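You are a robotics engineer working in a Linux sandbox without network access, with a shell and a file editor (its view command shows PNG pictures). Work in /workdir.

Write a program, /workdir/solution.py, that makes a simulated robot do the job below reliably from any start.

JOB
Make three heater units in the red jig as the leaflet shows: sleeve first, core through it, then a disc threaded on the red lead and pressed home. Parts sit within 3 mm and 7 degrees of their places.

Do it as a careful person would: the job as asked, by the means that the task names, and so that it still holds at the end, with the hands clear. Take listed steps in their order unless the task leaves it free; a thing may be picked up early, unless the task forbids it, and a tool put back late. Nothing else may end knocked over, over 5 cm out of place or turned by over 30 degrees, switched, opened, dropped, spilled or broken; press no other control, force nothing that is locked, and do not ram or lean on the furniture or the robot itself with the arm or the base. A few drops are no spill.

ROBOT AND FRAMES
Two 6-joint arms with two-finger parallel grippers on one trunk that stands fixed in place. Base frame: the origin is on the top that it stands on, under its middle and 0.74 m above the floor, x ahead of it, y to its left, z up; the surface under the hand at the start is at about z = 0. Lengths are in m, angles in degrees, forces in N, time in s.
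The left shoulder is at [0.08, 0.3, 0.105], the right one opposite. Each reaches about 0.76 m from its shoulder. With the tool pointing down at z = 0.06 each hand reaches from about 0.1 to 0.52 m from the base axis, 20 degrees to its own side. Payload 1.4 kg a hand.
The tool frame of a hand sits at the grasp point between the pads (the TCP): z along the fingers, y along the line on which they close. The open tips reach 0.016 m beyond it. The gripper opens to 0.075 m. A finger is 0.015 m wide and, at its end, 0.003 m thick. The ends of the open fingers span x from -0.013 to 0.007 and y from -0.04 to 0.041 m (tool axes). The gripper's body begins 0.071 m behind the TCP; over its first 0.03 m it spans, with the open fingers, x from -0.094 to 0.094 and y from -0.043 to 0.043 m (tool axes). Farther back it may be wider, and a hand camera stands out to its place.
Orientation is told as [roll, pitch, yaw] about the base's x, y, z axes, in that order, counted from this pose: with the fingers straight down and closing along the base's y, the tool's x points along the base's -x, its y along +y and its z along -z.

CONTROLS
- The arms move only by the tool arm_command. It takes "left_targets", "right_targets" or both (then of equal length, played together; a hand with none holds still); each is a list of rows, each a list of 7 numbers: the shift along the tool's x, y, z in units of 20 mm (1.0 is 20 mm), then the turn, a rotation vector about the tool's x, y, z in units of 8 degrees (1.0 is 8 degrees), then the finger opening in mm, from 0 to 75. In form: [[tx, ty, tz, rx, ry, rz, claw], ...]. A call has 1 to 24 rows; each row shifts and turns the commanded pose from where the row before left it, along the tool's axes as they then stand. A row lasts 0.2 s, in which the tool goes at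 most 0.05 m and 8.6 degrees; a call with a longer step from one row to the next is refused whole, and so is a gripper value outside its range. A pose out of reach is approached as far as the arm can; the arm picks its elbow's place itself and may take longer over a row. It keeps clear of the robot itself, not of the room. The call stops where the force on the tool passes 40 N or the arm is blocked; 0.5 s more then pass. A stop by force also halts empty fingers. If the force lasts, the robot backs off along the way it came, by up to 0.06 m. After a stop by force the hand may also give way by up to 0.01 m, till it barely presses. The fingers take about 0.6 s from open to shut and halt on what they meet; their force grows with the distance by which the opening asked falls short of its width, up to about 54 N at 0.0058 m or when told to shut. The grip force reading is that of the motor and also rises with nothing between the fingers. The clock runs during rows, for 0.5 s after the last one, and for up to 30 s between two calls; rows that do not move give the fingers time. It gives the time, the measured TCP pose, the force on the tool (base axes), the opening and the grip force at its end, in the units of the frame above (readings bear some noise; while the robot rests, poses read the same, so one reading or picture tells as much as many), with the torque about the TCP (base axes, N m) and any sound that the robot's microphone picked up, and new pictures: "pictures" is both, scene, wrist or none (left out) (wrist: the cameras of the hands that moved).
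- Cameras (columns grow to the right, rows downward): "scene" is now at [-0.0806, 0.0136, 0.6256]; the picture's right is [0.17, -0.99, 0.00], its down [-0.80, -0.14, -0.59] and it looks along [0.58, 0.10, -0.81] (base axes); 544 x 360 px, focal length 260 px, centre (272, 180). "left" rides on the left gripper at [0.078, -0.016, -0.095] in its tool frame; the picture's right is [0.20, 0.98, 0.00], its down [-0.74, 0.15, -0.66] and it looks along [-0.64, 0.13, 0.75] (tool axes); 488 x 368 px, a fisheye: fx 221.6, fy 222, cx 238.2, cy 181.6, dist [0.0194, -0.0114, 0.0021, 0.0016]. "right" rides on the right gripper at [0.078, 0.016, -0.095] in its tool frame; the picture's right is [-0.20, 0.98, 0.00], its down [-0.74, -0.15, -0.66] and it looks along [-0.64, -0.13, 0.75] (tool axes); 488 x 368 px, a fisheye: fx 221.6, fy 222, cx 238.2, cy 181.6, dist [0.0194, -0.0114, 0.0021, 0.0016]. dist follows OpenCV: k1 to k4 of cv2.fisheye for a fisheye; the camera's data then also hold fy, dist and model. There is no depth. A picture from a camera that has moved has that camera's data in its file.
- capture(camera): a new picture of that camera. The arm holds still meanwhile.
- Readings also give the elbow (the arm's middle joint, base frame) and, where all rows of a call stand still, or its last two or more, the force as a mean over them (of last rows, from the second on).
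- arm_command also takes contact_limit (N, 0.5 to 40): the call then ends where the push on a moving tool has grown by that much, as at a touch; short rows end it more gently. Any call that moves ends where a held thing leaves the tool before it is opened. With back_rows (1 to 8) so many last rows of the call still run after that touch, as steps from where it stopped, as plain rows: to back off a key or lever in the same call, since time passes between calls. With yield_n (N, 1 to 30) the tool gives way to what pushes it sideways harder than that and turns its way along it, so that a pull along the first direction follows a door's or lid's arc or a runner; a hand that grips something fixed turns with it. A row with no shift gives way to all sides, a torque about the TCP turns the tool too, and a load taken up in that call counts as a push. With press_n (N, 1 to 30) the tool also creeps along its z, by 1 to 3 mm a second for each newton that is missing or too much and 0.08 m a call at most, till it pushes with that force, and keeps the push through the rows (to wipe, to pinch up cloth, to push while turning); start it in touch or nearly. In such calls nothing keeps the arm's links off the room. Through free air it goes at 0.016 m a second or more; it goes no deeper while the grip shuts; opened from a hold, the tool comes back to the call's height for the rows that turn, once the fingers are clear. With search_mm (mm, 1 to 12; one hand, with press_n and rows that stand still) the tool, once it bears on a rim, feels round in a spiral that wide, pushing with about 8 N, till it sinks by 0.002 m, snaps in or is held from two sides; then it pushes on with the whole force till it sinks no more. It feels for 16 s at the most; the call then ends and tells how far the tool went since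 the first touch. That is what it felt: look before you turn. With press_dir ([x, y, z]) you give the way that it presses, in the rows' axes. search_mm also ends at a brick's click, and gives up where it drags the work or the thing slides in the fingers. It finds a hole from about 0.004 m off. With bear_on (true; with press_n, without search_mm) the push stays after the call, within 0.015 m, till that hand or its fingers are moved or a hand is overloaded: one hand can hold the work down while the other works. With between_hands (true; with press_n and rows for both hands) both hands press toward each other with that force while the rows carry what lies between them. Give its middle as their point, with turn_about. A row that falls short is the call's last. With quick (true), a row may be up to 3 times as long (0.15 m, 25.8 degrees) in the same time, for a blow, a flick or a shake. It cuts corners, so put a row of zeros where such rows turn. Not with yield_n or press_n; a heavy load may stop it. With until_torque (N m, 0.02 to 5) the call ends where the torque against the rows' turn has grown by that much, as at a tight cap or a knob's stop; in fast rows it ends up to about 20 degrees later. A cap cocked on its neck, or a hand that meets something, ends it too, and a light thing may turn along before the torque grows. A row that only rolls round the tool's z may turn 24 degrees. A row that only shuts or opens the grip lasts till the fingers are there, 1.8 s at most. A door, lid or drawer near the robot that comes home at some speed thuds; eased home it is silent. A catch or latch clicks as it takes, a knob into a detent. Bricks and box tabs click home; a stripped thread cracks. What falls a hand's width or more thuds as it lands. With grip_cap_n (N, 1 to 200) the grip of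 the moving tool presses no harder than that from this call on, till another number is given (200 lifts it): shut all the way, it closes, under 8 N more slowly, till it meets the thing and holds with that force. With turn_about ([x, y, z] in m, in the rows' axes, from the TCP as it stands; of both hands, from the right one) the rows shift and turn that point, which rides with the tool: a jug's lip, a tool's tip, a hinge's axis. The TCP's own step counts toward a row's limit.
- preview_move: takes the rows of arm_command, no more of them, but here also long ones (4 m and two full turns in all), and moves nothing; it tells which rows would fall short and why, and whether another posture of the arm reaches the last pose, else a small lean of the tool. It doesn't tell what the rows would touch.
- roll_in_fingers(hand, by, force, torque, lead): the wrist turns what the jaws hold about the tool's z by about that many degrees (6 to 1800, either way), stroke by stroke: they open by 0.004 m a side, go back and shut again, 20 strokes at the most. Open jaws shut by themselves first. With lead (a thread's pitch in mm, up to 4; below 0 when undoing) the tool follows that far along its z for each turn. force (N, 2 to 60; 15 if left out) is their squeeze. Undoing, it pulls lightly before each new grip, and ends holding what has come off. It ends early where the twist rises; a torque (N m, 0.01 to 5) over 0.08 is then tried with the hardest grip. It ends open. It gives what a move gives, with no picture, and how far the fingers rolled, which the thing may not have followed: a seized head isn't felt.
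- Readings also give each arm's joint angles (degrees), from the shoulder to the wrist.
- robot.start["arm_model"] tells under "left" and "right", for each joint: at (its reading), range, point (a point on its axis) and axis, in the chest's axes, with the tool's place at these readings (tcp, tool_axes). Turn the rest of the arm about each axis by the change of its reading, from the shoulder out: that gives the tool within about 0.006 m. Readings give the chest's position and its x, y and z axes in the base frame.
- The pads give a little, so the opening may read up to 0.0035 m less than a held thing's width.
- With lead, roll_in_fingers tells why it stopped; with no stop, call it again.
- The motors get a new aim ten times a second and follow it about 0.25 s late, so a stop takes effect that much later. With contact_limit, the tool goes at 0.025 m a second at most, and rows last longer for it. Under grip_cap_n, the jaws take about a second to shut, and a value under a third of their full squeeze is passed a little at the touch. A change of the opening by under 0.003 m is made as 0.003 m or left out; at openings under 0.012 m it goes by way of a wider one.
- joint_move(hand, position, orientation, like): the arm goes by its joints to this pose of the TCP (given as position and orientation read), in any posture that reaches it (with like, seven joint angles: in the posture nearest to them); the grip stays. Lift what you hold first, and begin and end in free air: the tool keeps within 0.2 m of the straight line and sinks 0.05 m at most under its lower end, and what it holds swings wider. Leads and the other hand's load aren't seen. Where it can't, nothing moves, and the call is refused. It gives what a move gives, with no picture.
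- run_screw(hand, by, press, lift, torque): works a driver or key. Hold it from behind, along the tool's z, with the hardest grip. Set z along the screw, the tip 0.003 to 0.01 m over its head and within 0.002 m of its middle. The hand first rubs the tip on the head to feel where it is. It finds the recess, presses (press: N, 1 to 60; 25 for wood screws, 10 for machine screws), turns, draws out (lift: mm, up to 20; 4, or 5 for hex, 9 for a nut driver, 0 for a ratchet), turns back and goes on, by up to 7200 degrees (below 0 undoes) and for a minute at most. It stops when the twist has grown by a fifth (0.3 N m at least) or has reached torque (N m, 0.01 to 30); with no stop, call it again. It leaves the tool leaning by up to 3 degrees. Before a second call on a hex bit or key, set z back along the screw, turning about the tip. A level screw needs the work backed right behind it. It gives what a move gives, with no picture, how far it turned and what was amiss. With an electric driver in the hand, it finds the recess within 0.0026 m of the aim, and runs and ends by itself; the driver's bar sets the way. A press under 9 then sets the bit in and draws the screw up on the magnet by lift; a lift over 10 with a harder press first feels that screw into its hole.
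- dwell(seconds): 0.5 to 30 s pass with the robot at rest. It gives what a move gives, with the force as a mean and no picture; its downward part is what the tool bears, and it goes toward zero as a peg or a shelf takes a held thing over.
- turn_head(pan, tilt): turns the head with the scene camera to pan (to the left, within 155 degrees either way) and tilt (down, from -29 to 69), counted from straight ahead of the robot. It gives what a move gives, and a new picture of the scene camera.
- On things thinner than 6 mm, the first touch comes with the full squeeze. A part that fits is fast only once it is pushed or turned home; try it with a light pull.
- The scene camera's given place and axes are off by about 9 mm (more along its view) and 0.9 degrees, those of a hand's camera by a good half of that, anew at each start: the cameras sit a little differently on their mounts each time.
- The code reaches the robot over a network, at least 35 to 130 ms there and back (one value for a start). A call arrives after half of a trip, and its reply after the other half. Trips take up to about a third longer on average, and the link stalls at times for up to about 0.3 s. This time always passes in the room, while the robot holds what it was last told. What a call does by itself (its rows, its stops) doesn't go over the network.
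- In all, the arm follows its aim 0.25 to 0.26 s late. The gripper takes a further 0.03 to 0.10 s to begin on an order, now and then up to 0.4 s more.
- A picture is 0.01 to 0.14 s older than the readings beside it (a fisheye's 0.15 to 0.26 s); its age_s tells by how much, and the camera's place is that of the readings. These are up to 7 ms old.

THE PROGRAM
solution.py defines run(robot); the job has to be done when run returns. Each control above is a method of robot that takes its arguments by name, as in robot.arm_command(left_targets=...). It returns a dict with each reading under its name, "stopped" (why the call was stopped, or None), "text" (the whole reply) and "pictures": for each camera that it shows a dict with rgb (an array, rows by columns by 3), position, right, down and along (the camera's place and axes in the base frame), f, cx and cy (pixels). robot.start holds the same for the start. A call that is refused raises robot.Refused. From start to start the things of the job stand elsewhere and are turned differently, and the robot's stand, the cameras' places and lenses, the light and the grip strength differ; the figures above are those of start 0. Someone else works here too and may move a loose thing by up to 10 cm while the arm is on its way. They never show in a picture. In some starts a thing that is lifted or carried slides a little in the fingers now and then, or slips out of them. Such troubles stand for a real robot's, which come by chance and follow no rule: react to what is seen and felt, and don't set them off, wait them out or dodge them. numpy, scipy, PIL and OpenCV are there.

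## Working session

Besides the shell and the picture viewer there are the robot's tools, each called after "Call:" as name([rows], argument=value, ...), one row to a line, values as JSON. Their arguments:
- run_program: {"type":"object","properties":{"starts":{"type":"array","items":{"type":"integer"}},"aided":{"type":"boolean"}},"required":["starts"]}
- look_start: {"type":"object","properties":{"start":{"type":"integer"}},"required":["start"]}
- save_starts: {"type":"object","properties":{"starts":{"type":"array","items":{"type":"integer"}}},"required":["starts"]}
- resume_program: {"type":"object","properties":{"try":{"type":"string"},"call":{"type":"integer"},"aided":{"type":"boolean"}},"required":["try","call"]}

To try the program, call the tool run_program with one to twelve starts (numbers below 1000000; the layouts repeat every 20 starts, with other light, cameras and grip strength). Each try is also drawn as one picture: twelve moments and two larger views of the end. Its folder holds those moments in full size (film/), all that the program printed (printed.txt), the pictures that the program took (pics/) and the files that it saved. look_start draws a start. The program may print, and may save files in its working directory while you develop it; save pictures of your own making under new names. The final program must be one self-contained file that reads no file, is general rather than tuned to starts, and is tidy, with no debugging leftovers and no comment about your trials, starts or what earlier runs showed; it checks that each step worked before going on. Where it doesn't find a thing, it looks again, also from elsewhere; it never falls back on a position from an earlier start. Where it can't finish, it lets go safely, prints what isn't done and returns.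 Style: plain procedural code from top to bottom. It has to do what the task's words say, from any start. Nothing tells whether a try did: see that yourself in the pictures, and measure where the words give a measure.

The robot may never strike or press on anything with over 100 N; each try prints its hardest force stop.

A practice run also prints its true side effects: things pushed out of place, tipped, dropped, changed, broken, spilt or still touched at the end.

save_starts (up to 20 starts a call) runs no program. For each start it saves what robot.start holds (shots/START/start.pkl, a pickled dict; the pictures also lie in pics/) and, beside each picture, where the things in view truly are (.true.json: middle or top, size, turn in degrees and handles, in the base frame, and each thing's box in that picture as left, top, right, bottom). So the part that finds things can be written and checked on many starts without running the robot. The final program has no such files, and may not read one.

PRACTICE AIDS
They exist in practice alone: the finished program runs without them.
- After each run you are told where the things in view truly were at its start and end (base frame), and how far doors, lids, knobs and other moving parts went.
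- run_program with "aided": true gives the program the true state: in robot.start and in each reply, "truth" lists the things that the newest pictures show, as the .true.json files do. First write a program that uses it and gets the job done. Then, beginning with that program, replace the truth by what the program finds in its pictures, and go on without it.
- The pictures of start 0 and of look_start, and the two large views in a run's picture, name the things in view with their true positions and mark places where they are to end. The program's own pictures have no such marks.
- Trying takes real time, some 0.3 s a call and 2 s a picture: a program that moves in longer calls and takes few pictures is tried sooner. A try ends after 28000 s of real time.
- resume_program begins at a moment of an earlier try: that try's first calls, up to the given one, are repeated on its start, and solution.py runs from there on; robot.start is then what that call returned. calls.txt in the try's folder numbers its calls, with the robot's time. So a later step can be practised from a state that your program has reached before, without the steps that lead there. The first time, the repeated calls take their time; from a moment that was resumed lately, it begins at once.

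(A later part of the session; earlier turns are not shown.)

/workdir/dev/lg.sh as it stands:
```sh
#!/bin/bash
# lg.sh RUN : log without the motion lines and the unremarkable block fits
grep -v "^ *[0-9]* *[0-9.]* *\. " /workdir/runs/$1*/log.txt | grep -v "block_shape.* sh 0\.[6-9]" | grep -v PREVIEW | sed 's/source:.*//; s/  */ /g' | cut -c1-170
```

```bash
cd /workdir/dev; for r in 013 014 015; do echo == $r; ./lg.sh $r | grep -E "RESULT|SEATED|PRESS|!!|held|Error|take_stock|< choose" | cut -c1-140; done
```

```text
== 013
/workdir/runs/013_start1/log.txt: 21 44.1 > take_stock core
/workdir/runs/013_start1/log.txt: 23 48.9 > take_stock sleeve
/workdir/runs/013_start1/log.txt: 26 56.5 < choose_grip {cost:0.9048 hand:right lean:25 pick:17.09 set:33.55 
/workdir/runs/013_start1/log.txt: 44 81.7 held <11.9 0.0 34.5|y180.0 z-24.8,-0.0> seen <11.1 -0.3 34.5|y180.0 z-24.3,0.2> mouth [-55. -0. 0.
/workdir/runs/013_start1/log.txt: 60 94.2 RESULT sleeve blocked True end-mouth [ -0.27 0.66 -15.93] above seat -1.6
/workdir/runs/013_start1/log.txt: 64 99.2 SEATED sleeve 0 True <0.1 -0.2 -1.9|y-0.0 z0.1,-0.4> 0.8322
/workdir/runs/013_start1/log.txt: 64 99.2 < choose_grip {cost:0.782 hand:right lean:20 pick:17.09 set:23.57 
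/workdir/runs/013_start1/log.txt: 82 124.7 held <10.8 0.0 36.1|y180.0 z-19.3,0.0> seen <10.3 -0.2 36.1|y180.0 z-18.9,0.3> mouth [-0. 0. 0.]
/workdir/runs/013_start1/log.txt: 95 134.6 RESULT sleeve blocked True end-mouth [ 0.24 0.88 -15.78] above seat -1.5
/workdir/runs/013_start1/log.txt: 99 139.6 SEATED sleeve 1 True <0.0 -0.2 -1.6|y0.0 z0.2,-0.3> 0.8443
/workdir/runs/013_start1/log.txt: 99 139.6 < choose_grip {cost:0.8979 hand:right lean:20 pick:17.09 set:23.57 
/workdir/runs/013_start1/log.txt:115 160.9 held <11.2 0.0 36.0|y180.0 z-19.5,-0.0> seen <10.5 -0.2 36.0|y180.0 z-19.0,0.2> mouth [55. 0. 0.]
/workdir/runs/013_start1/log.txt:133 174.6 RESULT sleeve blocked True end-mouth [ 0.21 2.61 -17.62] above seat -3.3
/workdir/runs/013_start1/log.txt:137 179.6 SEATED sleeve 2 True <0.2 -0.2 -1.9|y-0.0 z0.5,-0.3> 0.909
/workdir/runs/013_start1/log.txt:137 179.6 < choose_grip {cost:2.593 hand:right lean:30 pick:20.94 set:-266.5 
/workdir/runs/013_start1/log.txt:155 206.9 held <25.0 0.0 52.9|y180.0 z-31.4,0.0> seen <25.0 -0.1 53.0|y-179.9 z-31.3,-0.1> mouth [-53.14 -0
/workdir/runs/013_start1/log.txt:177 223.8 RESULT core blocked True end-mouth [ 0.49 -0.79 -16.94] above seat 25.8
/workdir/runs/013_start1/log.txt:180 227.0 held <25.0 -0.1 53.0|y-179.9 z-31.3,-0.1> seen <24.9 -0.2 53.1|y-180.0 z-31.2,-0.0> mouth [-53.14
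/workdir/runs/013_start1/log.txt:201 243.3 RESULT core blocked True end-mouth [ 0.3 -0.32 -17.22] above seat 25.6
/workdir/runs/013_start1/log.txt:204 246.6 held <24.9 -0.2 53.1|y-180.0 z-31.2,-0.0> seen <25.0 -0.2 53.1|y-180.0 z-31.3,-0.0> mouth [-53.14
/workdir/runs/013_start1/log.txt:223 261.3 RESULT core blocked True end-mouth [ 1.67 -0.85 -16.85] above seat 25.9
/workdir/runs/013_start1/log.txt:228 267.8 SEATED core 0 False <-0.7 -0.3 -0.7|y3.1 z1.6,2.1> 0.8212
/workdir/runs/013_start1/log.txt:228 267.8 < choose_grip {cost:1.46 hand:right lean:30 pick:15.41 set:3.544 
/workdir/runs/013_start1/log.txt:246 294.6 held <25.4 0.0 53.0|y180.0 z-29.6,0.0> seen <24.8 -0.2 53.4|y179.9 z-28.8,0.2> mouth [-0.4 -1.43 
/workdir/runs/013_start1/log.txt:272 314.7 RESULT core blocked True end-mouth [ 0.79 1.01 -43.01] above seat -0.2
/workdir/runs/013_start1/log.txt:276 319.7 SEATED core 1 True <-0.6 -1.4 0.7|y-1.8 z1.0,2.6> 0.8626
/workdir/runs/013_start1/log.txt:276 319.7 < choose_grip {cost:1.283 hand:right lean:25 pick:10.89 set:3.447 
/workdir/runs/013_start1/log.txt:291 341.1 held <20.9 0.0 53.8|y180.0 z-26.5,0.0> seen <21.3 -0.3 53.9|y180.0 z-26.6,0.2> mouth [55.1 -1.54 
/workdir/runs/013_start1/log.txt:311 356.7 RESULT core blocked True end-mouth [ 0.51 -0.55 -17.11] above seat 25.8
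/workdir/runs/013_start1/log.txt:314 359.9 held <21.3 -0.3 53.9|y180.0 z-26.6,0.2> seen <21.5 -0.3 53.9|y180.0 z-26.8,0.2> mouth [55.1 -1.54
/workdir/runs/013_start1/log.txt:327 369.9 RESULT core blocked True end-mouth [-0.48 0.39 -2.7 ] above seat 40.2
/workdir/runs/013_start1/log.txt:330 373.1 held <21.5 -0.3 53.9|y180.0 z-26.8,0.2> seen <21.6 -0.3 53.9|y179.9 z-26.9,0.2> mouth [55.1 -1.54
/workdir/runs/013_start1/log.txt:343 383.0 RESULT core blocked True end-mouth [-1.41 1.71 -2.7 ] above seat 40.2
/workdir/runs/013_start1/log.txt:348 389.6 SEATED core 2 False <-0.2 0.4 0.3|y-17.5 z-0.4,-0.6> 0.1521
/workdir/runs/013_start1/log.txt:348 389.6 > take_stock core
/workdir/runs/013_start1/log.txt:350 394.2 > take_stock disc
/workdir/runs/013_start1/log.txt:354 405.7 < choose_grip {cost:0.2225 hand:left lean:20 pick:-0.005569 set:-6.763 
/workdir/runs/013_start1/log.txt:384 437.7 held <3.2 -0.0 18.8|y180.0 z-19.2,0.0> seen <-0.1 0.5 23.2|y-180.0 z-16.7,-0.3> mouth [-52.79 2.7
/workdir/runs/013_start1/log.txt:397 447.5 RESULT disc blocked True end-mouth [ 0.71 0.38 -2.81] above seat 28.9
/workdir/runs/013_start1/log.txt:400 450.7 held <-0.1 0.5 23.2|y-180.0 z-16.7,-0.3> seen <-0.2 0.5 23.3|y-180.0 z-16.4,-0.3> mouth [-52.79 2
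/workdir/runs/013_start1/log.txt:414 461.5 RESULT disc blocked True end-mouth [-0.27 -0.84 -2.8 ] above seat 28.9
/workdir/runs/013_start1/log.txt:417 464.7 held <-0.2 0.5 23.3|y-180.0 z-16.4,-0.3> seen <-0.3 0.5 23.3|y-180.0 z-16.2,-0.0> mouth [-52.79 2
/workdir/runs/013_start1/log.txt:433 477.1 RESULT disc blocked True end-mouth [ 0.88 0.31 -2.84] above seat 28.9
/workdir/runs/013_start1/log.txt:438 483.9 SEATED disc 0 False <0.2 -0.7 -3.9|y0.0 z0.2,0.9> 0.2184
/workdir/runs/013_start1/log.txt:438 483.9 < choose_grip {cost:0.1695 hand:left lean:20 pick:-9.993 set:-11.37 
/workdir/runs/013_start1/log.txt:468 515.5 held <3.9 0.0 18.5|y180.0 z-19.5,0.0> seen <0.4 0.4 23.1|y180.0 z-16.8,0.4> mouth [-58.4 3.31 57.
/workdir/runs/013_start1/log.txt:484 527.7 RESULT disc blocked True end-mouth [ 0.43 0.82 -3.05] above seat 28.6
/workdir/runs/013_start1/log.txt:487 530.9 held <0.4 0.4 23.1|y180.0 z-16.8,0.4> seen <0.4 0.4 23.1|y180.0 z-16.7,0.6> mouth [-58.4 3.31 57.
/workdir/runs/013_start1/log.txt:502 542.4 RESULT disc blocked True end-mouth [ 1.31 0.79 -2.83] above seat 28.8
/workdir/runs/013_start1/log.txt:505 545.6 held <0.4 0.4 23.1|y180.0 z-16.7,0.6> seen <0.3 0.4 23.2|y180.0 z-16.5,0.7> mouth [-58.4 3.31 57.
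/workdir/runs/013_start1/log.txt:522 558.7 RESULT disc blocked True end-mouth [ 1.39 0.43 -3.14] above seat 28.5
/workdir/runs/013_start1/log.txt:527 565.3 SEATED disc 0 False <0.1 -0.7 -3.8|y0.0 z0.0,0.5> 0.2726
/workdir/runs/013_start1/log.txt:527 565.3 < choose_grip {cost:0.1697 hand:left lean:20 pick:9.963 set:-11.3 
/workdir/runs/013_start1/log.txt:562 601.0 held <5.1 0.0 18.0|y180.0 z-20.4,0.0> seen <1.2 0.5 22.7|y180.0 z-18.7,0.5> mouth [-52.79 3.19 57
/workdir/runs/013_start1/log.txt:579 613.9 RESULT disc blocked True end-mouth [ 0.96 0.67 -3.2 ] above seat 28.5
/workdir/runs/013_start1/log.txt:582 617.2 held <1.2 0.5 22.7|y180.0 z-18.7,0.5> seen <1.2 0.5 22.7|y180.0 z-18.7,0.6> mouth [-52.79 3.19 57
/workdir/runs/013_start1/log.txt:600 631.2 RESULT disc blocked True end-mouth [ 0.52 0.54 -3.04] above seat 28.7
/workdir/runs/013_start1/log.txt:603 634.5 held <1.2 0.5 22.7|y180.0 z-18.7,0.6> seen <1.1 0.5 22.8|y180.0 z-18.9,0.4> mouth [-52.79 3.19 57
/workdir/runs/013_start1/log.txt:614 642.9 RESULT disc blocked True end-mouth [-0.26 0.82 -3.28] above seat 28.4
/workdir/runs/013_start1/log.txt:619 649.4 SEATED disc 0 False <0.8 0.6 3.2|y-0.0 z0.8,1.1> 0.2249
/workdir/runs/013_start1/log.txt:619 649.4 > take_stock disc
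/workdir/runs/013_start1/log.txt:621 654.1 > take_stock disc
/workdir/runs/013_start15/log.txt: 21 45.2 > take_stock core
/workdir/runs/013_start15/log.txt: 26 60.3 > take_stock sleeve
/workdir/runs/013_start15/log.txt: 30 85.8 < choose_grip {cost:10.18 hand:right lean:45 pick:-221.6 set:80.87 
/workdir/runs/013_start15/log.txt: 41 102.4 > take_stock sleeve
/workdir/runs/013_start15/log.txt: 48 139.0 < choose_grip {cost:10.17 hand:right lean:45 pick:-221.7 set:80.87 
/workdir/runs/013_start15/log.txt: 69 169.8 held <20.7 0.0 30.9|y180.0 z-44.9,-0.0> seen <20.7 -0.5 30.8|y-180.0 z-44.9,0.4> mouth [-55. 0. 
/workdir/runs/013_start15/log.txt: 81 179.7 RESULT sleeve blocked True end-mouth [-2.26 -0.56 3.57] above seat 17.9
/workdir/runs/013_start15/log.txt: 84 183.0 held <20.7 -0.5 30.8|y-180.0 z-44.9,0.4> seen <20.7 -0.5 30.8|y-180.0 z-44.9,0.4> mouth [-55. 0.
/workdir/runs/013_start15/log.txt:101 196.8 RESULT sleeve blocked True end-mouth [ -0.75 0.34 -16.42] above seat -2.1
/workdir/runs/013_start15/log.txt:105 202.0 SEATED sleeve 0 True <-0.5 -2.3 -2.8|y-0.0 z-0.4,-2.4> 0.6405
/workdir/runs/013_start15/log.txt:107 212.5 < choose_grip {cost:3.649 hand:left lean:0 pick:-31.65 set:1.365 
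/workdir/runs/013_start15/log.txt:123 242.8 held <1.0 0.0 36.5|y180.0 z0.5,-0.0> seen <0.5 0.2 36.3|y180.0 z1.0,-0.1> mouth [0. 0. 0.]
/workdir/runs/013_start15/log.txt:141 257.8 RESULT sleeve blocked True end-mouth [ 0.22 0.93 -17.66] above seat -3.4
/workdir/runs/013_start15/log.txt:145 263.0 SEATED sleeve 1 True <0.1 -0.2 -1.2|y-0.0 z0.3,-0.4> 0.8144
/workdir/runs/013_start15/log.txt:145 263.0 < choose_grip {cost:1.362 hand:left lean:20 pick:-31.65 set:-17.55 
/workdir/runs/013_start15/log.txt:151 273.0 > take_stock sleeve
/workdir/runs/013_start15/log.txt:159 301.3 < choose_grip {cost:2.385 hand:right lean:20 pick:-222.5 set:32.45 
/workdir/runs/013_start15/log.txt:177 329.5 held <9.8 0.0 35.5|y180.0 z-19.0,-0.0> seen <9.4 -0.2 35.5|y-180.0 z-18.7,0.1> mouth [55. -0. -0
/workdir/runs/013_start15/log.txt:199 347.4 RESULT sleeve blocked True end-mouth [ -0.29 1.33 -16.51] above seat -2.2
/workdir/runs/013_start15/log.txt:203 352.7 SEATED sleeve 2 True <0.1 -0.2 -1.7|y-0.0 z0.1,-0.4> 0.853
/workdir/runs/013_start15/log.txt:208 383.6 < choose_grip {cost:15.54 hand:right lean:45 pick:18.11 set:72.33 
/workdir/runs/013_start15/log.txt:232 415.6 held <35.2 0.0 46.0|y180.0 z-45.9,-0.0> seen None mouth [-53.47 -0.81 15.43]
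/workdir/runs/013_start15/log.txt:252 432.2 RESULT core blocked True end-mouth [ -0.37 -0.08 -16.26] above seat 26.5
/workdir/runs/013_start15/log.txt:255 435.6 held <35.2 0.0 46.0|y180.0 z-45.9,-0.0> seen None mouth [-53.47 -0.81 15.43]
/workdir/runs/013_start15/log.txt:274 451.4 RESULT core blocked True end-mouth [ -0.26 0.29 -16.36] above seat 26.4
/workdir/runs/013_start15/log.txt:277 454.8 held <35.2 0.0 46.0|y180.0 z-45.9,-0.0> seen None mouth [-53.47 -0.81 15.43]
/workdir/runs/013_start15/log.txt:294 469.1 RESULT core blocked True end-mouth [ -0.34 0.62 -16.5 ] above seat 26.2
/workdir/runs/013_start15/log.txt:299 476.0 SEATED core 0 False <-0.0 0.1 2.5|y-14.5 z-0.1,1.3> 0.137
/workdir/runs/013_start15/log.txt:301 486.4 < choose_grip {cost:16.37 hand:left lean:0 pick:-91.42 set:10.5 
/workdir/runs/013_start15/log.txt:304 500.6 > take_stock core
/workdir/runs/013_start15/log.txt:306 505.3 < choose_grip {cost:16.14 hand:left lean:0 pick:-19.16 set:10.5 
/workdir/runs/013_start15/log.txt:321 536.4 held <1.4 0.0 56.7|y180.0 z-0.2,-0.0> seen <1.5 0.3 58.7|y-180.0 z0.8,-0.2> mouth [-54.77 -0.89 
/workdir/runs/013_start15/log.txt:335 548.3 RESULT core blocked True end-mouth [ 0.66 -0.45 -3.6 ] above seat 39.4
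/workdir/runs/013_start15/log.txt:338 551.7 held <1.5 0.3 58.7|y-180.0 z0.8,-0.2> seen <1.4 0.3 58.7|y-180.0 z0.7,-0.2> mouth [-54.77 -0.89 
/workdir/runs/013_start15/log.txt:353 564.2 RESULT core blocked True end-mouth [ 0.07 -0.57 -3.49] above seat 39.5
/workdir/runs/013_start15/log.txt:356 567.8 held <1.4 0.3 58.7|y-180.0 z0.7,-0.2> seen <1.5 0.2 58.7|y-180.0 z0.7,-0.1> mouth [-54.77 -0.89 
/workdir/runs/013_start15/log.txt:372 581.7 RESULT core blocked True end-mouth [ 0.26 -1.44 -3.5 ] above seat 39.5
/workdir/runs/013_start15/log.txt:377 589.5 SEATED core 0 False <0.1 1.3 -1.4|y3.5 z0.0,-3.1> 0.2337
/workdir/runs/013_start15/log.txt:378 598.6 < choose_grip {cost:10.63 hand:right lean:45 pick:-0.6827 set:62.74 
/workdir/runs/013_start15/log.txt:401 631.1 held <36.6 0.0 45.4|y180.0 z-44.4,0.0> seen None mouth [-53.66 -0.89 15.42]
/workdir/runs/013_start15/log.txt:427 653.2 RESULT core blocked True end-mouth [ -3. 1.56 -43.61] above seat -0.9
/workdir/runs/013_start15/log.txt:431 658.5 SEATED core 0 True <0.1 -0.5 -0.3|y-27.7 z0.7,1.6> 0.8885
/workdir/runs/013_start15/log.txt:431 658.5 > take_stock core
/workdir/runs/013_start15/log.txt:432 660.8 !! arm_command None right hand out of reach, approached as far as the arm can: row 3 (row 3: the
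/workdir/runs/013_start15/log.txt:434 669.1 !! arm_command None left hand out of reach, approached as far as the arm can: row 18 (row 18: th
/workdir/runs/013_start15/log.txt:436 669.9 > take_stock core
/workdir/runs/013_start15/log.txt:437 672.6 !! arm_command None left hand out of reach, approached as far as the arm can: row 2 (row 2: the 
/workdir/runs/013_start15/log.txt:438 672.6 > take_stock disc
/workdir/runs/013_start15/log.txt:439 674.8 !! arm_command None left hand out of reach, approached as far as the arm can: row 1 (row 1: the 
/workdir/runs/013_start15/log.txt:444 686.8 !! arm_command None left hand out of reach, approached as far as the arm can: row 18 (row 18: th
/workdir/runs/013_start15/log.txt:445 687.6 !! arm_command None the right forearm leant on something, up to 10 N
/workdir/runs/013_start15/log.txt:447 688.9 !! arm_command None left hand out of reach, approached as far as the arm can: row 1 (row 1: the 
/workdir/runs/013_start5/log.txt: 21 44.4 > take_stock core
/workdir/runs/013_start5/log.txt: 26 59.3 > take_stock sleeve
/workdir/runs/013_start5/log.txt: 28 64.8 < choose_grip {cost:1.712 hand:left lean:10 pick:-31.8 set:13.07 
/workdir/runs/013_start5/log.txt: 32 78.9 !! arm_command stopped in row 5 (left hand): the force on the tool passed its limit at 42 N (the r
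/workdir/runs/013_start5/log.txt: 34 80.5 !! arm_command stopped in row 4 (left hand): the force on the tool passed its limit at 44 N (the r
/workdir/runs/013_start5/log.txt: 36 82.3 !! arm_command stopped in row 5 (left hand): the force on the tool passed its limit at 42 N (the r
/workdir/runs/013_start5/log.txt: 38 84.0 !! arm_command None left hand out of reach, approached as far as the arm can: row 4 (row 4: the ar
/workdir/runs/013_start5/log.txt: 39 84.9 !! arm_command None stops so far: 3, the hardest at 44 N
/workdir/runs/013_start5/log.txt: 40 85.7 !! arm_command None stops so far: 3, the hardest at 44 N
/workdir/runs/013_start5/log.txt: 41 86.5 !! arm_command None stops so far: 3, the hardest at 44 N
/workdir/runs/013_start5/log.txt: 42 87.3 !! arm_command None stops so far: 3, the hardest at 44 N
/workdir/runs/013_start5/log.txt: 43 88.1 !! arm_command None stops so far: 3, the hardest at 44 N
/workdir/runs/013_start5/log.txt: 45 90.0 !! arm_command None stops so far: 3, the hardest at 44 N
/workdir/runs/013_start5/log.txt: 46 91.7 !! arm_command None stops so far: 3, the hardest at 44 N
/workdir/runs/013_start5/log.txt: 46 91.7 > take_stock sleeve
/workdir/runs/013_start5/log.txt: 47 96.5 !! arm_command None stops so far: 3, the hardest at 44 N
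/workdir/runs/013_start5/log.txt: 48 96.5 < choose_grip {cost:2.431 hand:left lean:5 pick:-32.02 set:13.07 
/workdir/runs/013_start5/log.txt: 49 107.9 !! arm_command None stops so far: 3, the hardest at 44 N
/workdir/runs/013_start5/log.txt: 51 109.7 !! arm_command None stops so far: 3, the hardest at 44 N
/workdir/runs/013_start5/log.txt: 52 111.3 !! arm_command None stops so far: 3, the hardest at 44 N
< truncated lines 137-557 >
... so far: 3, the hardest at 44 N
/workdir/runs/013_start5/log.txt:513 598.6 !! arm_command None stops so far: 3, the hardest at 44 N
/workdir/runs/013_start5/log.txt:514 599.4 !! arm_command None stops so far: 3, the hardest at 44 N
/workdir/runs/013_start5/log.txt:515 599.4 RESULT core blocked True end-mouth [ 5.6 -6.38 -17.41] above seat 25.6
/workdir/runs/013_start5/log.txt:516 601.6 !! arm_command None stops so far: 3, the hardest at 44 N
/workdir/runs/013_start5/log.txt:517 602.8 !! arm_command None stops so far: 3, the hardest at 44 N
/workdir/runs/013_start5/log.txt:518 602.8 held <12.4 0.4 58.3|y179.9 z-19.1,-0.0> seen <12.4 0.4 58.3|y179.8 z-19.1,0.1> mouth [-55. 0. 15.
/workdir/runs/013_start5/log.txt:519 604.8 !! arm_command None stops so far: 3, the hardest at 44 N
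/workdir/runs/013_start5/log.txt:520 605.8 !! arm_command None stops so far: 3, the hardest at 44 N
/workdir/runs/013_start5/log.txt:521 606.6 !! arm_command None stops so far: 3, the hardest at 44 N
/workdir/runs/013_start5/log.txt:522 607.4 !! arm_command None stops so far: 3, the hardest at 44 N
/workdir/runs/013_start5/log.txt:523 608.2 !! arm_command None stops so far: 3, the hardest at 44 N
/workdir/runs/013_start5/log.txt:524 609.0 !! arm_command None stops so far: 3, the hardest at 44 N
/workdir/runs/013_start5/log.txt:525 609.9 !! arm_command None stops so far: 3, the hardest at 44 N
/workdir/runs/013_start5/log.txt:527 611.2 !! arm_command None stops so far: 3, the hardest at 44 N
/workdir/runs/013_start5/log.txt:528 612.0 !! arm_command None stops so far: 3, the hardest at 44 N
/workdir/runs/013_start5/log.txt:529 612.8 !! arm_command None stops so far: 3, the hardest at 44 N
/workdir/runs/013_start5/log.txt:530 613.6 !! arm_command None stops so far: 3, the hardest at 44 N
/workdir/runs/013_start5/log.txt:531 614.4 !! arm_command None stops so far: 3, the hardest at 44 N
/workdir/runs/013_start5/log.txt:532 615.3 !! arm_command None stops so far: 3, the hardest at 44 N
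/workdir/runs/013_start5/log.txt:533 616.1 !! arm_command None stops so far: 3, the hardest at 44 N
/workdir/runs/013_start5/log.txt:534 616.9 !! arm_command None stops so far: 3, the hardest at 44 N
/workdir/runs/013_start5/log.txt:535 617.8 !! arm_command None stops so far: 3, the hardest at 44 N
/workdir/runs/013_start5/log.txt:536 618.6 !! arm_command None stops so far: 3, the hardest at 44 N
/workdir/runs/013_start5/log.txt:537 619.4 !! arm_command None stops so far: 3, the hardest at 44 N
/workdir/runs/013_start5/log.txt:538 620.2 !! arm_command None stops so far: 3, the hardest at 44 N
/workdir/runs/013_start5/log.txt:539 621.0 !! arm_command None stops so far: 3, the hardest at 44 N
/workdir/runs/013_start5/log.txt:540 621.8 !! arm_command None stops so far: 3, the hardest at 44 N
/workdir/runs/013_start5/log.txt:541 621.8 RESULT core blocked True end-mouth [ 4.73 -6.73 -17.34] above seat 25.7
/workdir/runs/013_start5/log.txt:542 623.9 !! arm_command None stops so far: 3, the hardest at 44 N
/workdir/runs/013_start5/log.txt:543 624.8 !! arm_command None stops so far: 3, the hardest at 44 N
/workdir/runs/013_start5/log.txt:544 626.4 !! arm_command None stops so far: 3, the hardest at 44 N
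/workdir/runs/013_start5/log.txt:545 629.6 !! arm_command None stops so far: 3, the hardest at 44 N
/workdir/runs/013_start5/log.txt:546 629.6 SEATED core 0 False <-0.0 0.1 1.2|y-8.0 z0.7,0.6> 0.08643
/workdir/runs/013_start5/log.txt:546 629.6 < choose_grip {cost:4.307 hand:left lean:20 pick:-8.941 set:10.89 
/workdir/runs/013_start5/log.txt:547 637.1 !! arm_command None stops so far: 3, the hardest at 44 N
/workdir/runs/013_start5/log.txt:549 638.7 !! arm_command None stops so far: 3, the hardest at 44 N
/workdir/runs/013_start5/log.txt:550 640.5 !! arm_command None stops so far: 3, the hardest at 44 N
/workdir/runs/013_start5/log.txt:551 641.4 !! arm_command None stops so far: 3, the hardest at 44 N
/workdir/runs/013_start5/log.txt:552 642.2 !! arm_command None stops so far: 3, the hardest at 44 N
/workdir/runs/013_start5/log.txt:553 643.0 !! arm_command None stops so far: 3, the hardest at 44 N
/workdir/runs/013_start5/log.txt:554 643.8 !! arm_command None stops so far: 3, the hardest at 44 N
/workdir/runs/013_start5/log.txt:555 644.6 !! arm_command None stops so far: 3, the hardest at 44 N
/workdir/runs/013_start5/log.txt:557 646.1 !! arm_command None stops so far: 3, the hardest at 44 N
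/workdir/runs/013_start5/log.txt:558 647.0 !! arm_command None stops so far: 3, the hardest at 44 N
/workdir/runs/013_start5/log.txt:559 647.8 !! arm_command None stops so far: 3, the hardest at 44 N
/workdir/runs/013_start5/log.txt:560 648.6 !! arm_command None stops so far: 3, the hardest at 44 N
/workdir/runs/013_start5/log.txt:561 649.4 !! arm_command None stops so far: 3, the hardest at 44 N
/workdir/runs/013_start5/log.txt:562 650.2 !! arm_command None stops so far: 3, the hardest at 44 N
/workdir/runs/013_start5/log.txt:564 651.5 !! arm_command None stops so far: 3, the hardest at 44 N
/workdir/runs/013_start5/log.txt:565 652.4 !! arm_command None stops so far: 3, the hardest at 44 N
/workdir/runs/013_start5/log.txt:566 653.2 !! arm_command None stops so far: 3, the hardest at 44 N
/workdir/runs/013_start5/log.txt:567 654.0 !! arm_command None stops so far: 3, the hardest at 44 N
/workdir/runs/013_start5/log.txt:568 654.8 !! arm_command None stops so far: 3, the hardest at 44 N
/workdir/runs/013_start5/log.txt:569 655.6 !! arm_command None stops so far: 3, the hardest at 44 N
/workdir/runs/013_start5/log.txt:571 657.0 !! arm_command None stops so far: 3, the hardest at 44 N
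/workdir/runs/013_start5/log.txt:572 657.8 !! arm_command None stops so far: 3, the hardest at 44 N
/workdir/runs/013_start5/log.txt:573 658.6 !! arm_command None stops so far: 3, the hardest at 44 N
/workdir/runs/013_start5/log.txt:574 659.4 !! arm_command None stops so far: 3, the hardest at 44 N
/workdir/runs/013_start5/log.txt:575 660.2 !! arm_command None stops so far: 3, the hardest at 44 N
/workdir/runs/013_start5/log.txt:576 661.0 !! arm_command None stops so far: 3, the hardest at 44 N
/workdir/runs/013_start5/log.txt:578 663.2 !! arm_command None stops so far: 3, the hardest at 44 N
/workdir/runs/013_start5/log.txt:579 665.6 !! arm_command None stops so far: 3, the hardest at 44 N
/workdir/runs/013_start5/log.txt:580 671.0 !! arm_command None stops so far: 3, the hardest at 44 N
/workdir/runs/013_start5/log.txt:582 673.4 !! arm_command None stops so far: 3, the hardest at 44 N
/workdir/runs/013_start5/log.txt:583 673.4 held <11.1 0.0 56.5|y180.0 z-13.2,-0.0> seen <12.6 0.2 56.3|y180.0 z-14.5,-0.1> mouth [-55. 0. 15
/workdir/runs/013_start5/log.txt:584 675.3 !! arm_command None stops so far: 3, the hardest at 44 N
/workdir/runs/013_start5/log.txt:585 676.3 !! arm_command None stops so far: 3, the hardest at 44 N
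/workdir/runs/013_start5/log.txt:586 677.1 !! arm_command None stops so far: 3, the hardest at 44 N
/workdir/runs/013_start5/log.txt:587 677.9 !! arm_command None stops so far: 3, the hardest at 44 N
/workdir/runs/013_start5/log.txt:588 678.8 !! arm_command None stops so far: 3, the hardest at 44 N
/workdir/runs/013_start5/log.txt:589 679.6 !! arm_command None stops so far: 3, the hardest at 44 N
/workdir/runs/013_start5/log.txt:590 680.4 !! arm_command None stops so far: 3, the hardest at 44 N
/workdir/runs/013_start5/log.txt:592 681.7 !! arm_command None stops so far: 3, the hardest at 44 N
/workdir/runs/013_start5/log.txt:593 682.5 !! arm_command None stops so far: 3, the hardest at 44 N
/workdir/runs/013_start5/log.txt:594 683.4 !! arm_command None stops so far: 3, the hardest at 44 N
/workdir/runs/013_start5/log.txt:595 684.2 !! arm_command None stops so far: 3, the hardest at 44 N
/workdir/runs/013_start5/log.txt:596 685.0 !! arm_command None stops so far: 3, the hardest at 44 N
/workdir/runs/013_start5/log.txt:597 685.8 !! arm_command None stops so far: 3, the hardest at 44 N
/workdir/runs/013_start5/log.txt:598 686.6 !! arm_command None stops so far: 3, the hardest at 44 N
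/workdir/runs/013_start5/log.txt:599 687.5 !! arm_command None stops so far: 3, the hardest at 44 N
/workdir/runs/013_start5/log.txt:600 688.3 !! arm_command None stops so far: 3, the hardest at 44 N
/workdir/runs/013_start5/log.txt:601 689.1 !! arm_command None stops so far: 3, the hardest at 44 N
/workdir/runs/013_start5/log.txt:602 689.9 !! arm_command None stops so far: 3, the hardest at 44 N
/workdir/runs/013_start5/log.txt:603 690.7 !! arm_command None stops so far: 3, the hardest at 44 N
/workdir/runs/013_start5/log.txt:604 691.5 !! arm_command None stops so far: 3, the hardest at 44 N
/workdir/runs/013_start5/log.txt:605 692.4 !! arm_command None stops so far: 3, the hardest at 44 N
/workdir/runs/013_start5/log.txt:606 692.4 RESULT core blocked True end-mouth [ 3.7 -7.01 -15.84] above seat 27.2
/workdir/runs/013_start5/log.txt:607 694.5 !! arm_command None stops so far: 3, the hardest at 44 N
/workdir/runs/013_start5/log.txt:608 695.7 !! arm_command None stops so far: 3, the hardest at 44 N
/workdir/runs/013_start5/log.txt:609 695.7 held <12.6 0.2 56.3|y180.0 z-14.5,-0.1> seen <12.8 0.2 56.3|y180.0 z-14.8,-0.1> mouth [-55. 0. 15
/workdir/runs/013_start5/log.txt:610 697.4 !! arm_command None stops so far: 3, the hardest at 44 N
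/workdir/runs/013_start5/log.txt:611 698.4 !! arm_command None stops so far: 3, the hardest at 44 N
/workdir/runs/013_start5/log.txt:612 699.2 !! arm_command None stops so far: 3, the hardest at 44 N
/workdir/runs/013_start5/log.txt:613 700.0 !! arm_command None stops so far: 3, the hardest at 44 N
/workdir/runs/013_start5/log.txt:614 700.8 !! arm_command None stops so far: 3, the hardest at 44 N
/workdir/runs/013_start5/log.txt:615 701.6 !! arm_command None stops so far: 3, the hardest at 44 N
/workdir/runs/013_start5/log.txt:616 702.5 !! arm_command None stops so far: 3, the hardest at 44 N
/workdir/runs/013_start5/log.txt:618 703.8 !! arm_command None stops so far: 3, the hardest at 44 N
/workdir/runs/013_start5/log.txt:619 704.6 !! arm_command None stops so far: 3, the hardest at 44 N
/workdir/runs/013_start5/log.txt:620 705.4 !! arm_command None stops so far: 3, the hardest at 44 N
/workdir/runs/013_start5/log.txt:621 706.2 !! arm_command None stops so far: 3, the hardest at 44 N
/workdir/runs/013_start5/log.txt:622 707.0 !! arm_command None stops so far: 3, the hardest at 44 N
/workdir/runs/013_start5/log.txt:623 707.9 !! arm_command None stops so far: 3, the hardest at 44 N
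/workdir/runs/013_start5/log.txt:624 708.7 !! arm_command None stops so far: 3, the hardest at 44 N
/workdir/runs/013_start5/log.txt:625 709.5 !! arm_command None stops so far: 3, the hardest at 44 N
/workdir/runs/013_start5/log.txt:626 710.3 !! arm_command None stops so far: 3, the hardest at 44 N
/workdir/runs/013_start5/log.txt:627 711.1 !! arm_command None stops so far: 3, the hardest at 44 N
/workdir/runs/013_start5/log.txt:628 712.0 !! arm_command None stops so far: 3, the hardest at 44 N
/workdir/runs/013_start5/log.txt:629 712.8 !! arm_command None stops so far: 3, the hardest at 44 N
/workdir/runs/013_start5/log.txt:630 713.6 !! arm_command None stops so far: 3, the hardest at 44 N
/workdir/runs/013_start5/log.txt:631 714.4 !! arm_command None stops so far: 3, the hardest at 44 N
/workdir/runs/013_start5/log.txt:632 714.4 RESULT core blocked True end-mouth [ 3.38 -6.79 -15.87] above seat 27.1
/workdir/runs/013_start5/log.txt:633 716.6 !! arm_command None stops so far: 3, the hardest at 44 N
/workdir/runs/013_start5/log.txt:634 717.8 !! arm_command None stops so far: 3, the hardest at 44 N
/workdir/runs/013_start5/log.txt:635 717.8 held <12.8 0.2 56.3|y180.0 z-14.8,-0.1> seen <12.9 0.1 56.2|y179.9 z-14.9,-0.1> mouth [-55. 0. 15
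/workdir/runs/013_start5/log.txt:636 719.8 !! arm_command None stops so far: 3, the hardest at 44 N
/workdir/runs/013_start5/log.txt:637 720.8 !! arm_command None stops so far: 3, the hardest at 44 N
/workdir/runs/013_start5/log.txt:638 721.6 !! arm_command None stops so far: 3, the hardest at 44 N
/workdir/runs/013_start5/log.txt:639 722.4 !! arm_command None stops so far: 3, the hardest at 44 N
/workdir/runs/013_start5/log.txt:640 723.2 !! arm_command None stops so far: 3, the hardest at 44 N
/workdir/runs/013_start5/log.txt:641 724.0 !! arm_command None stops so far: 3, the hardest at 44 N
/workdir/runs/013_start5/log.txt:642 724.9 !! arm_command None stops so far: 3, the hardest at 44 N
/workdir/runs/013_start5/log.txt:644 726.2 !! arm_command None stops so far: 3, the hardest at 44 N
/workdir/runs/013_start5/log.txt:645 727.0 !! arm_command None stops so far: 3, the hardest at 44 N
/workdir/runs/013_start5/log.txt:646 727.8 !! arm_command None stops so far: 3, the hardest at 44 N
/workdir/runs/013_start5/log.txt:647 728.6 !! arm_command None stops so far: 3, the hardest at 44 N
/workdir/runs/013_start5/log.txt:648 729.5 !! arm_command None stops so far: 3, the hardest at 44 N
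/workdir/runs/013_start5/log.txt:649 730.3 !! arm_command None stops so far: 3, the hardest at 44 N
/workdir/runs/013_start5/log.txt:650 731.1 !! arm_command None stops so far: 3, the hardest at 44 N
/workdir/runs/013_start5/log.txt:651 731.9 !! arm_command None stops so far: 3, the hardest at 44 N
/workdir/runs/013_start5/log.txt:652 732.7 !! arm_command None stops so far: 3, the hardest at 44 N
/workdir/runs/013_start5/log.txt:653 733.5 !! arm_command None stops so far: 3, the hardest at 44 N
/workdir/runs/013_start5/log.txt:654 734.3 !! arm_command None stops so far: 3, the hardest at 44 N
/workdir/runs/013_start5/log.txt:655 735.1 !! arm_command None stops so far: 3, the hardest at 44 N
/workdir/runs/013_start5/log.txt:656 736.0 !! arm_command None stops so far: 3, the hardest at 44 N
/workdir/runs/013_start5/log.txt:657 736.8 !! arm_command None stops so far: 3, the hardest at 44 N
/workdir/runs/013_start5/log.txt:658 736.8 RESULT core blocked True end-mouth [ 3.8 -6.92 -15.82] above seat 27.2
/workdir/runs/013_start5/log.txt:659 738.9 !! arm_command None stops so far: 3, the hardest at 44 N
/workdir/runs/013_start5/log.txt:660 739.7 !! arm_command None stops so far: 3, the hardest at 44 N
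/workdir/runs/013_start5/log.txt:661 741.3 !! arm_command None stops so far: 3, the hardest at 44 N
/workdir/runs/013_start5/log.txt:662 744.7 !! arm_command None stops so far: 3, the hardest at 44 N
/workdir/runs/013_start5/log.txt:663 744.7 SEATED core 0 False <-0.3 0.2 -3.8|y4.1 z-0.0,-2.5> 0.2267
/workdir/runs/013_start5/log.txt:663 744.7 > take_stock core
/workdir/runs/013_start5/log.txt:664 751.1 !! arm_command None stops so far: 3, the hardest at 44 N
/workdir/runs/013_start5/log.txt:666 757.9 !! arm_command None stops so far: 3, the hardest at 44 N
/workdir/runs/013_start5/log.txt:667 758.7 !! arm_command None stops so far: 3, the hardest at 44 N
== 014
== 015grep: /workdir/runs/014*/log.txt: No such file or directory
grep: /workdir/runs/015*/log.txt: No such file or directory
```

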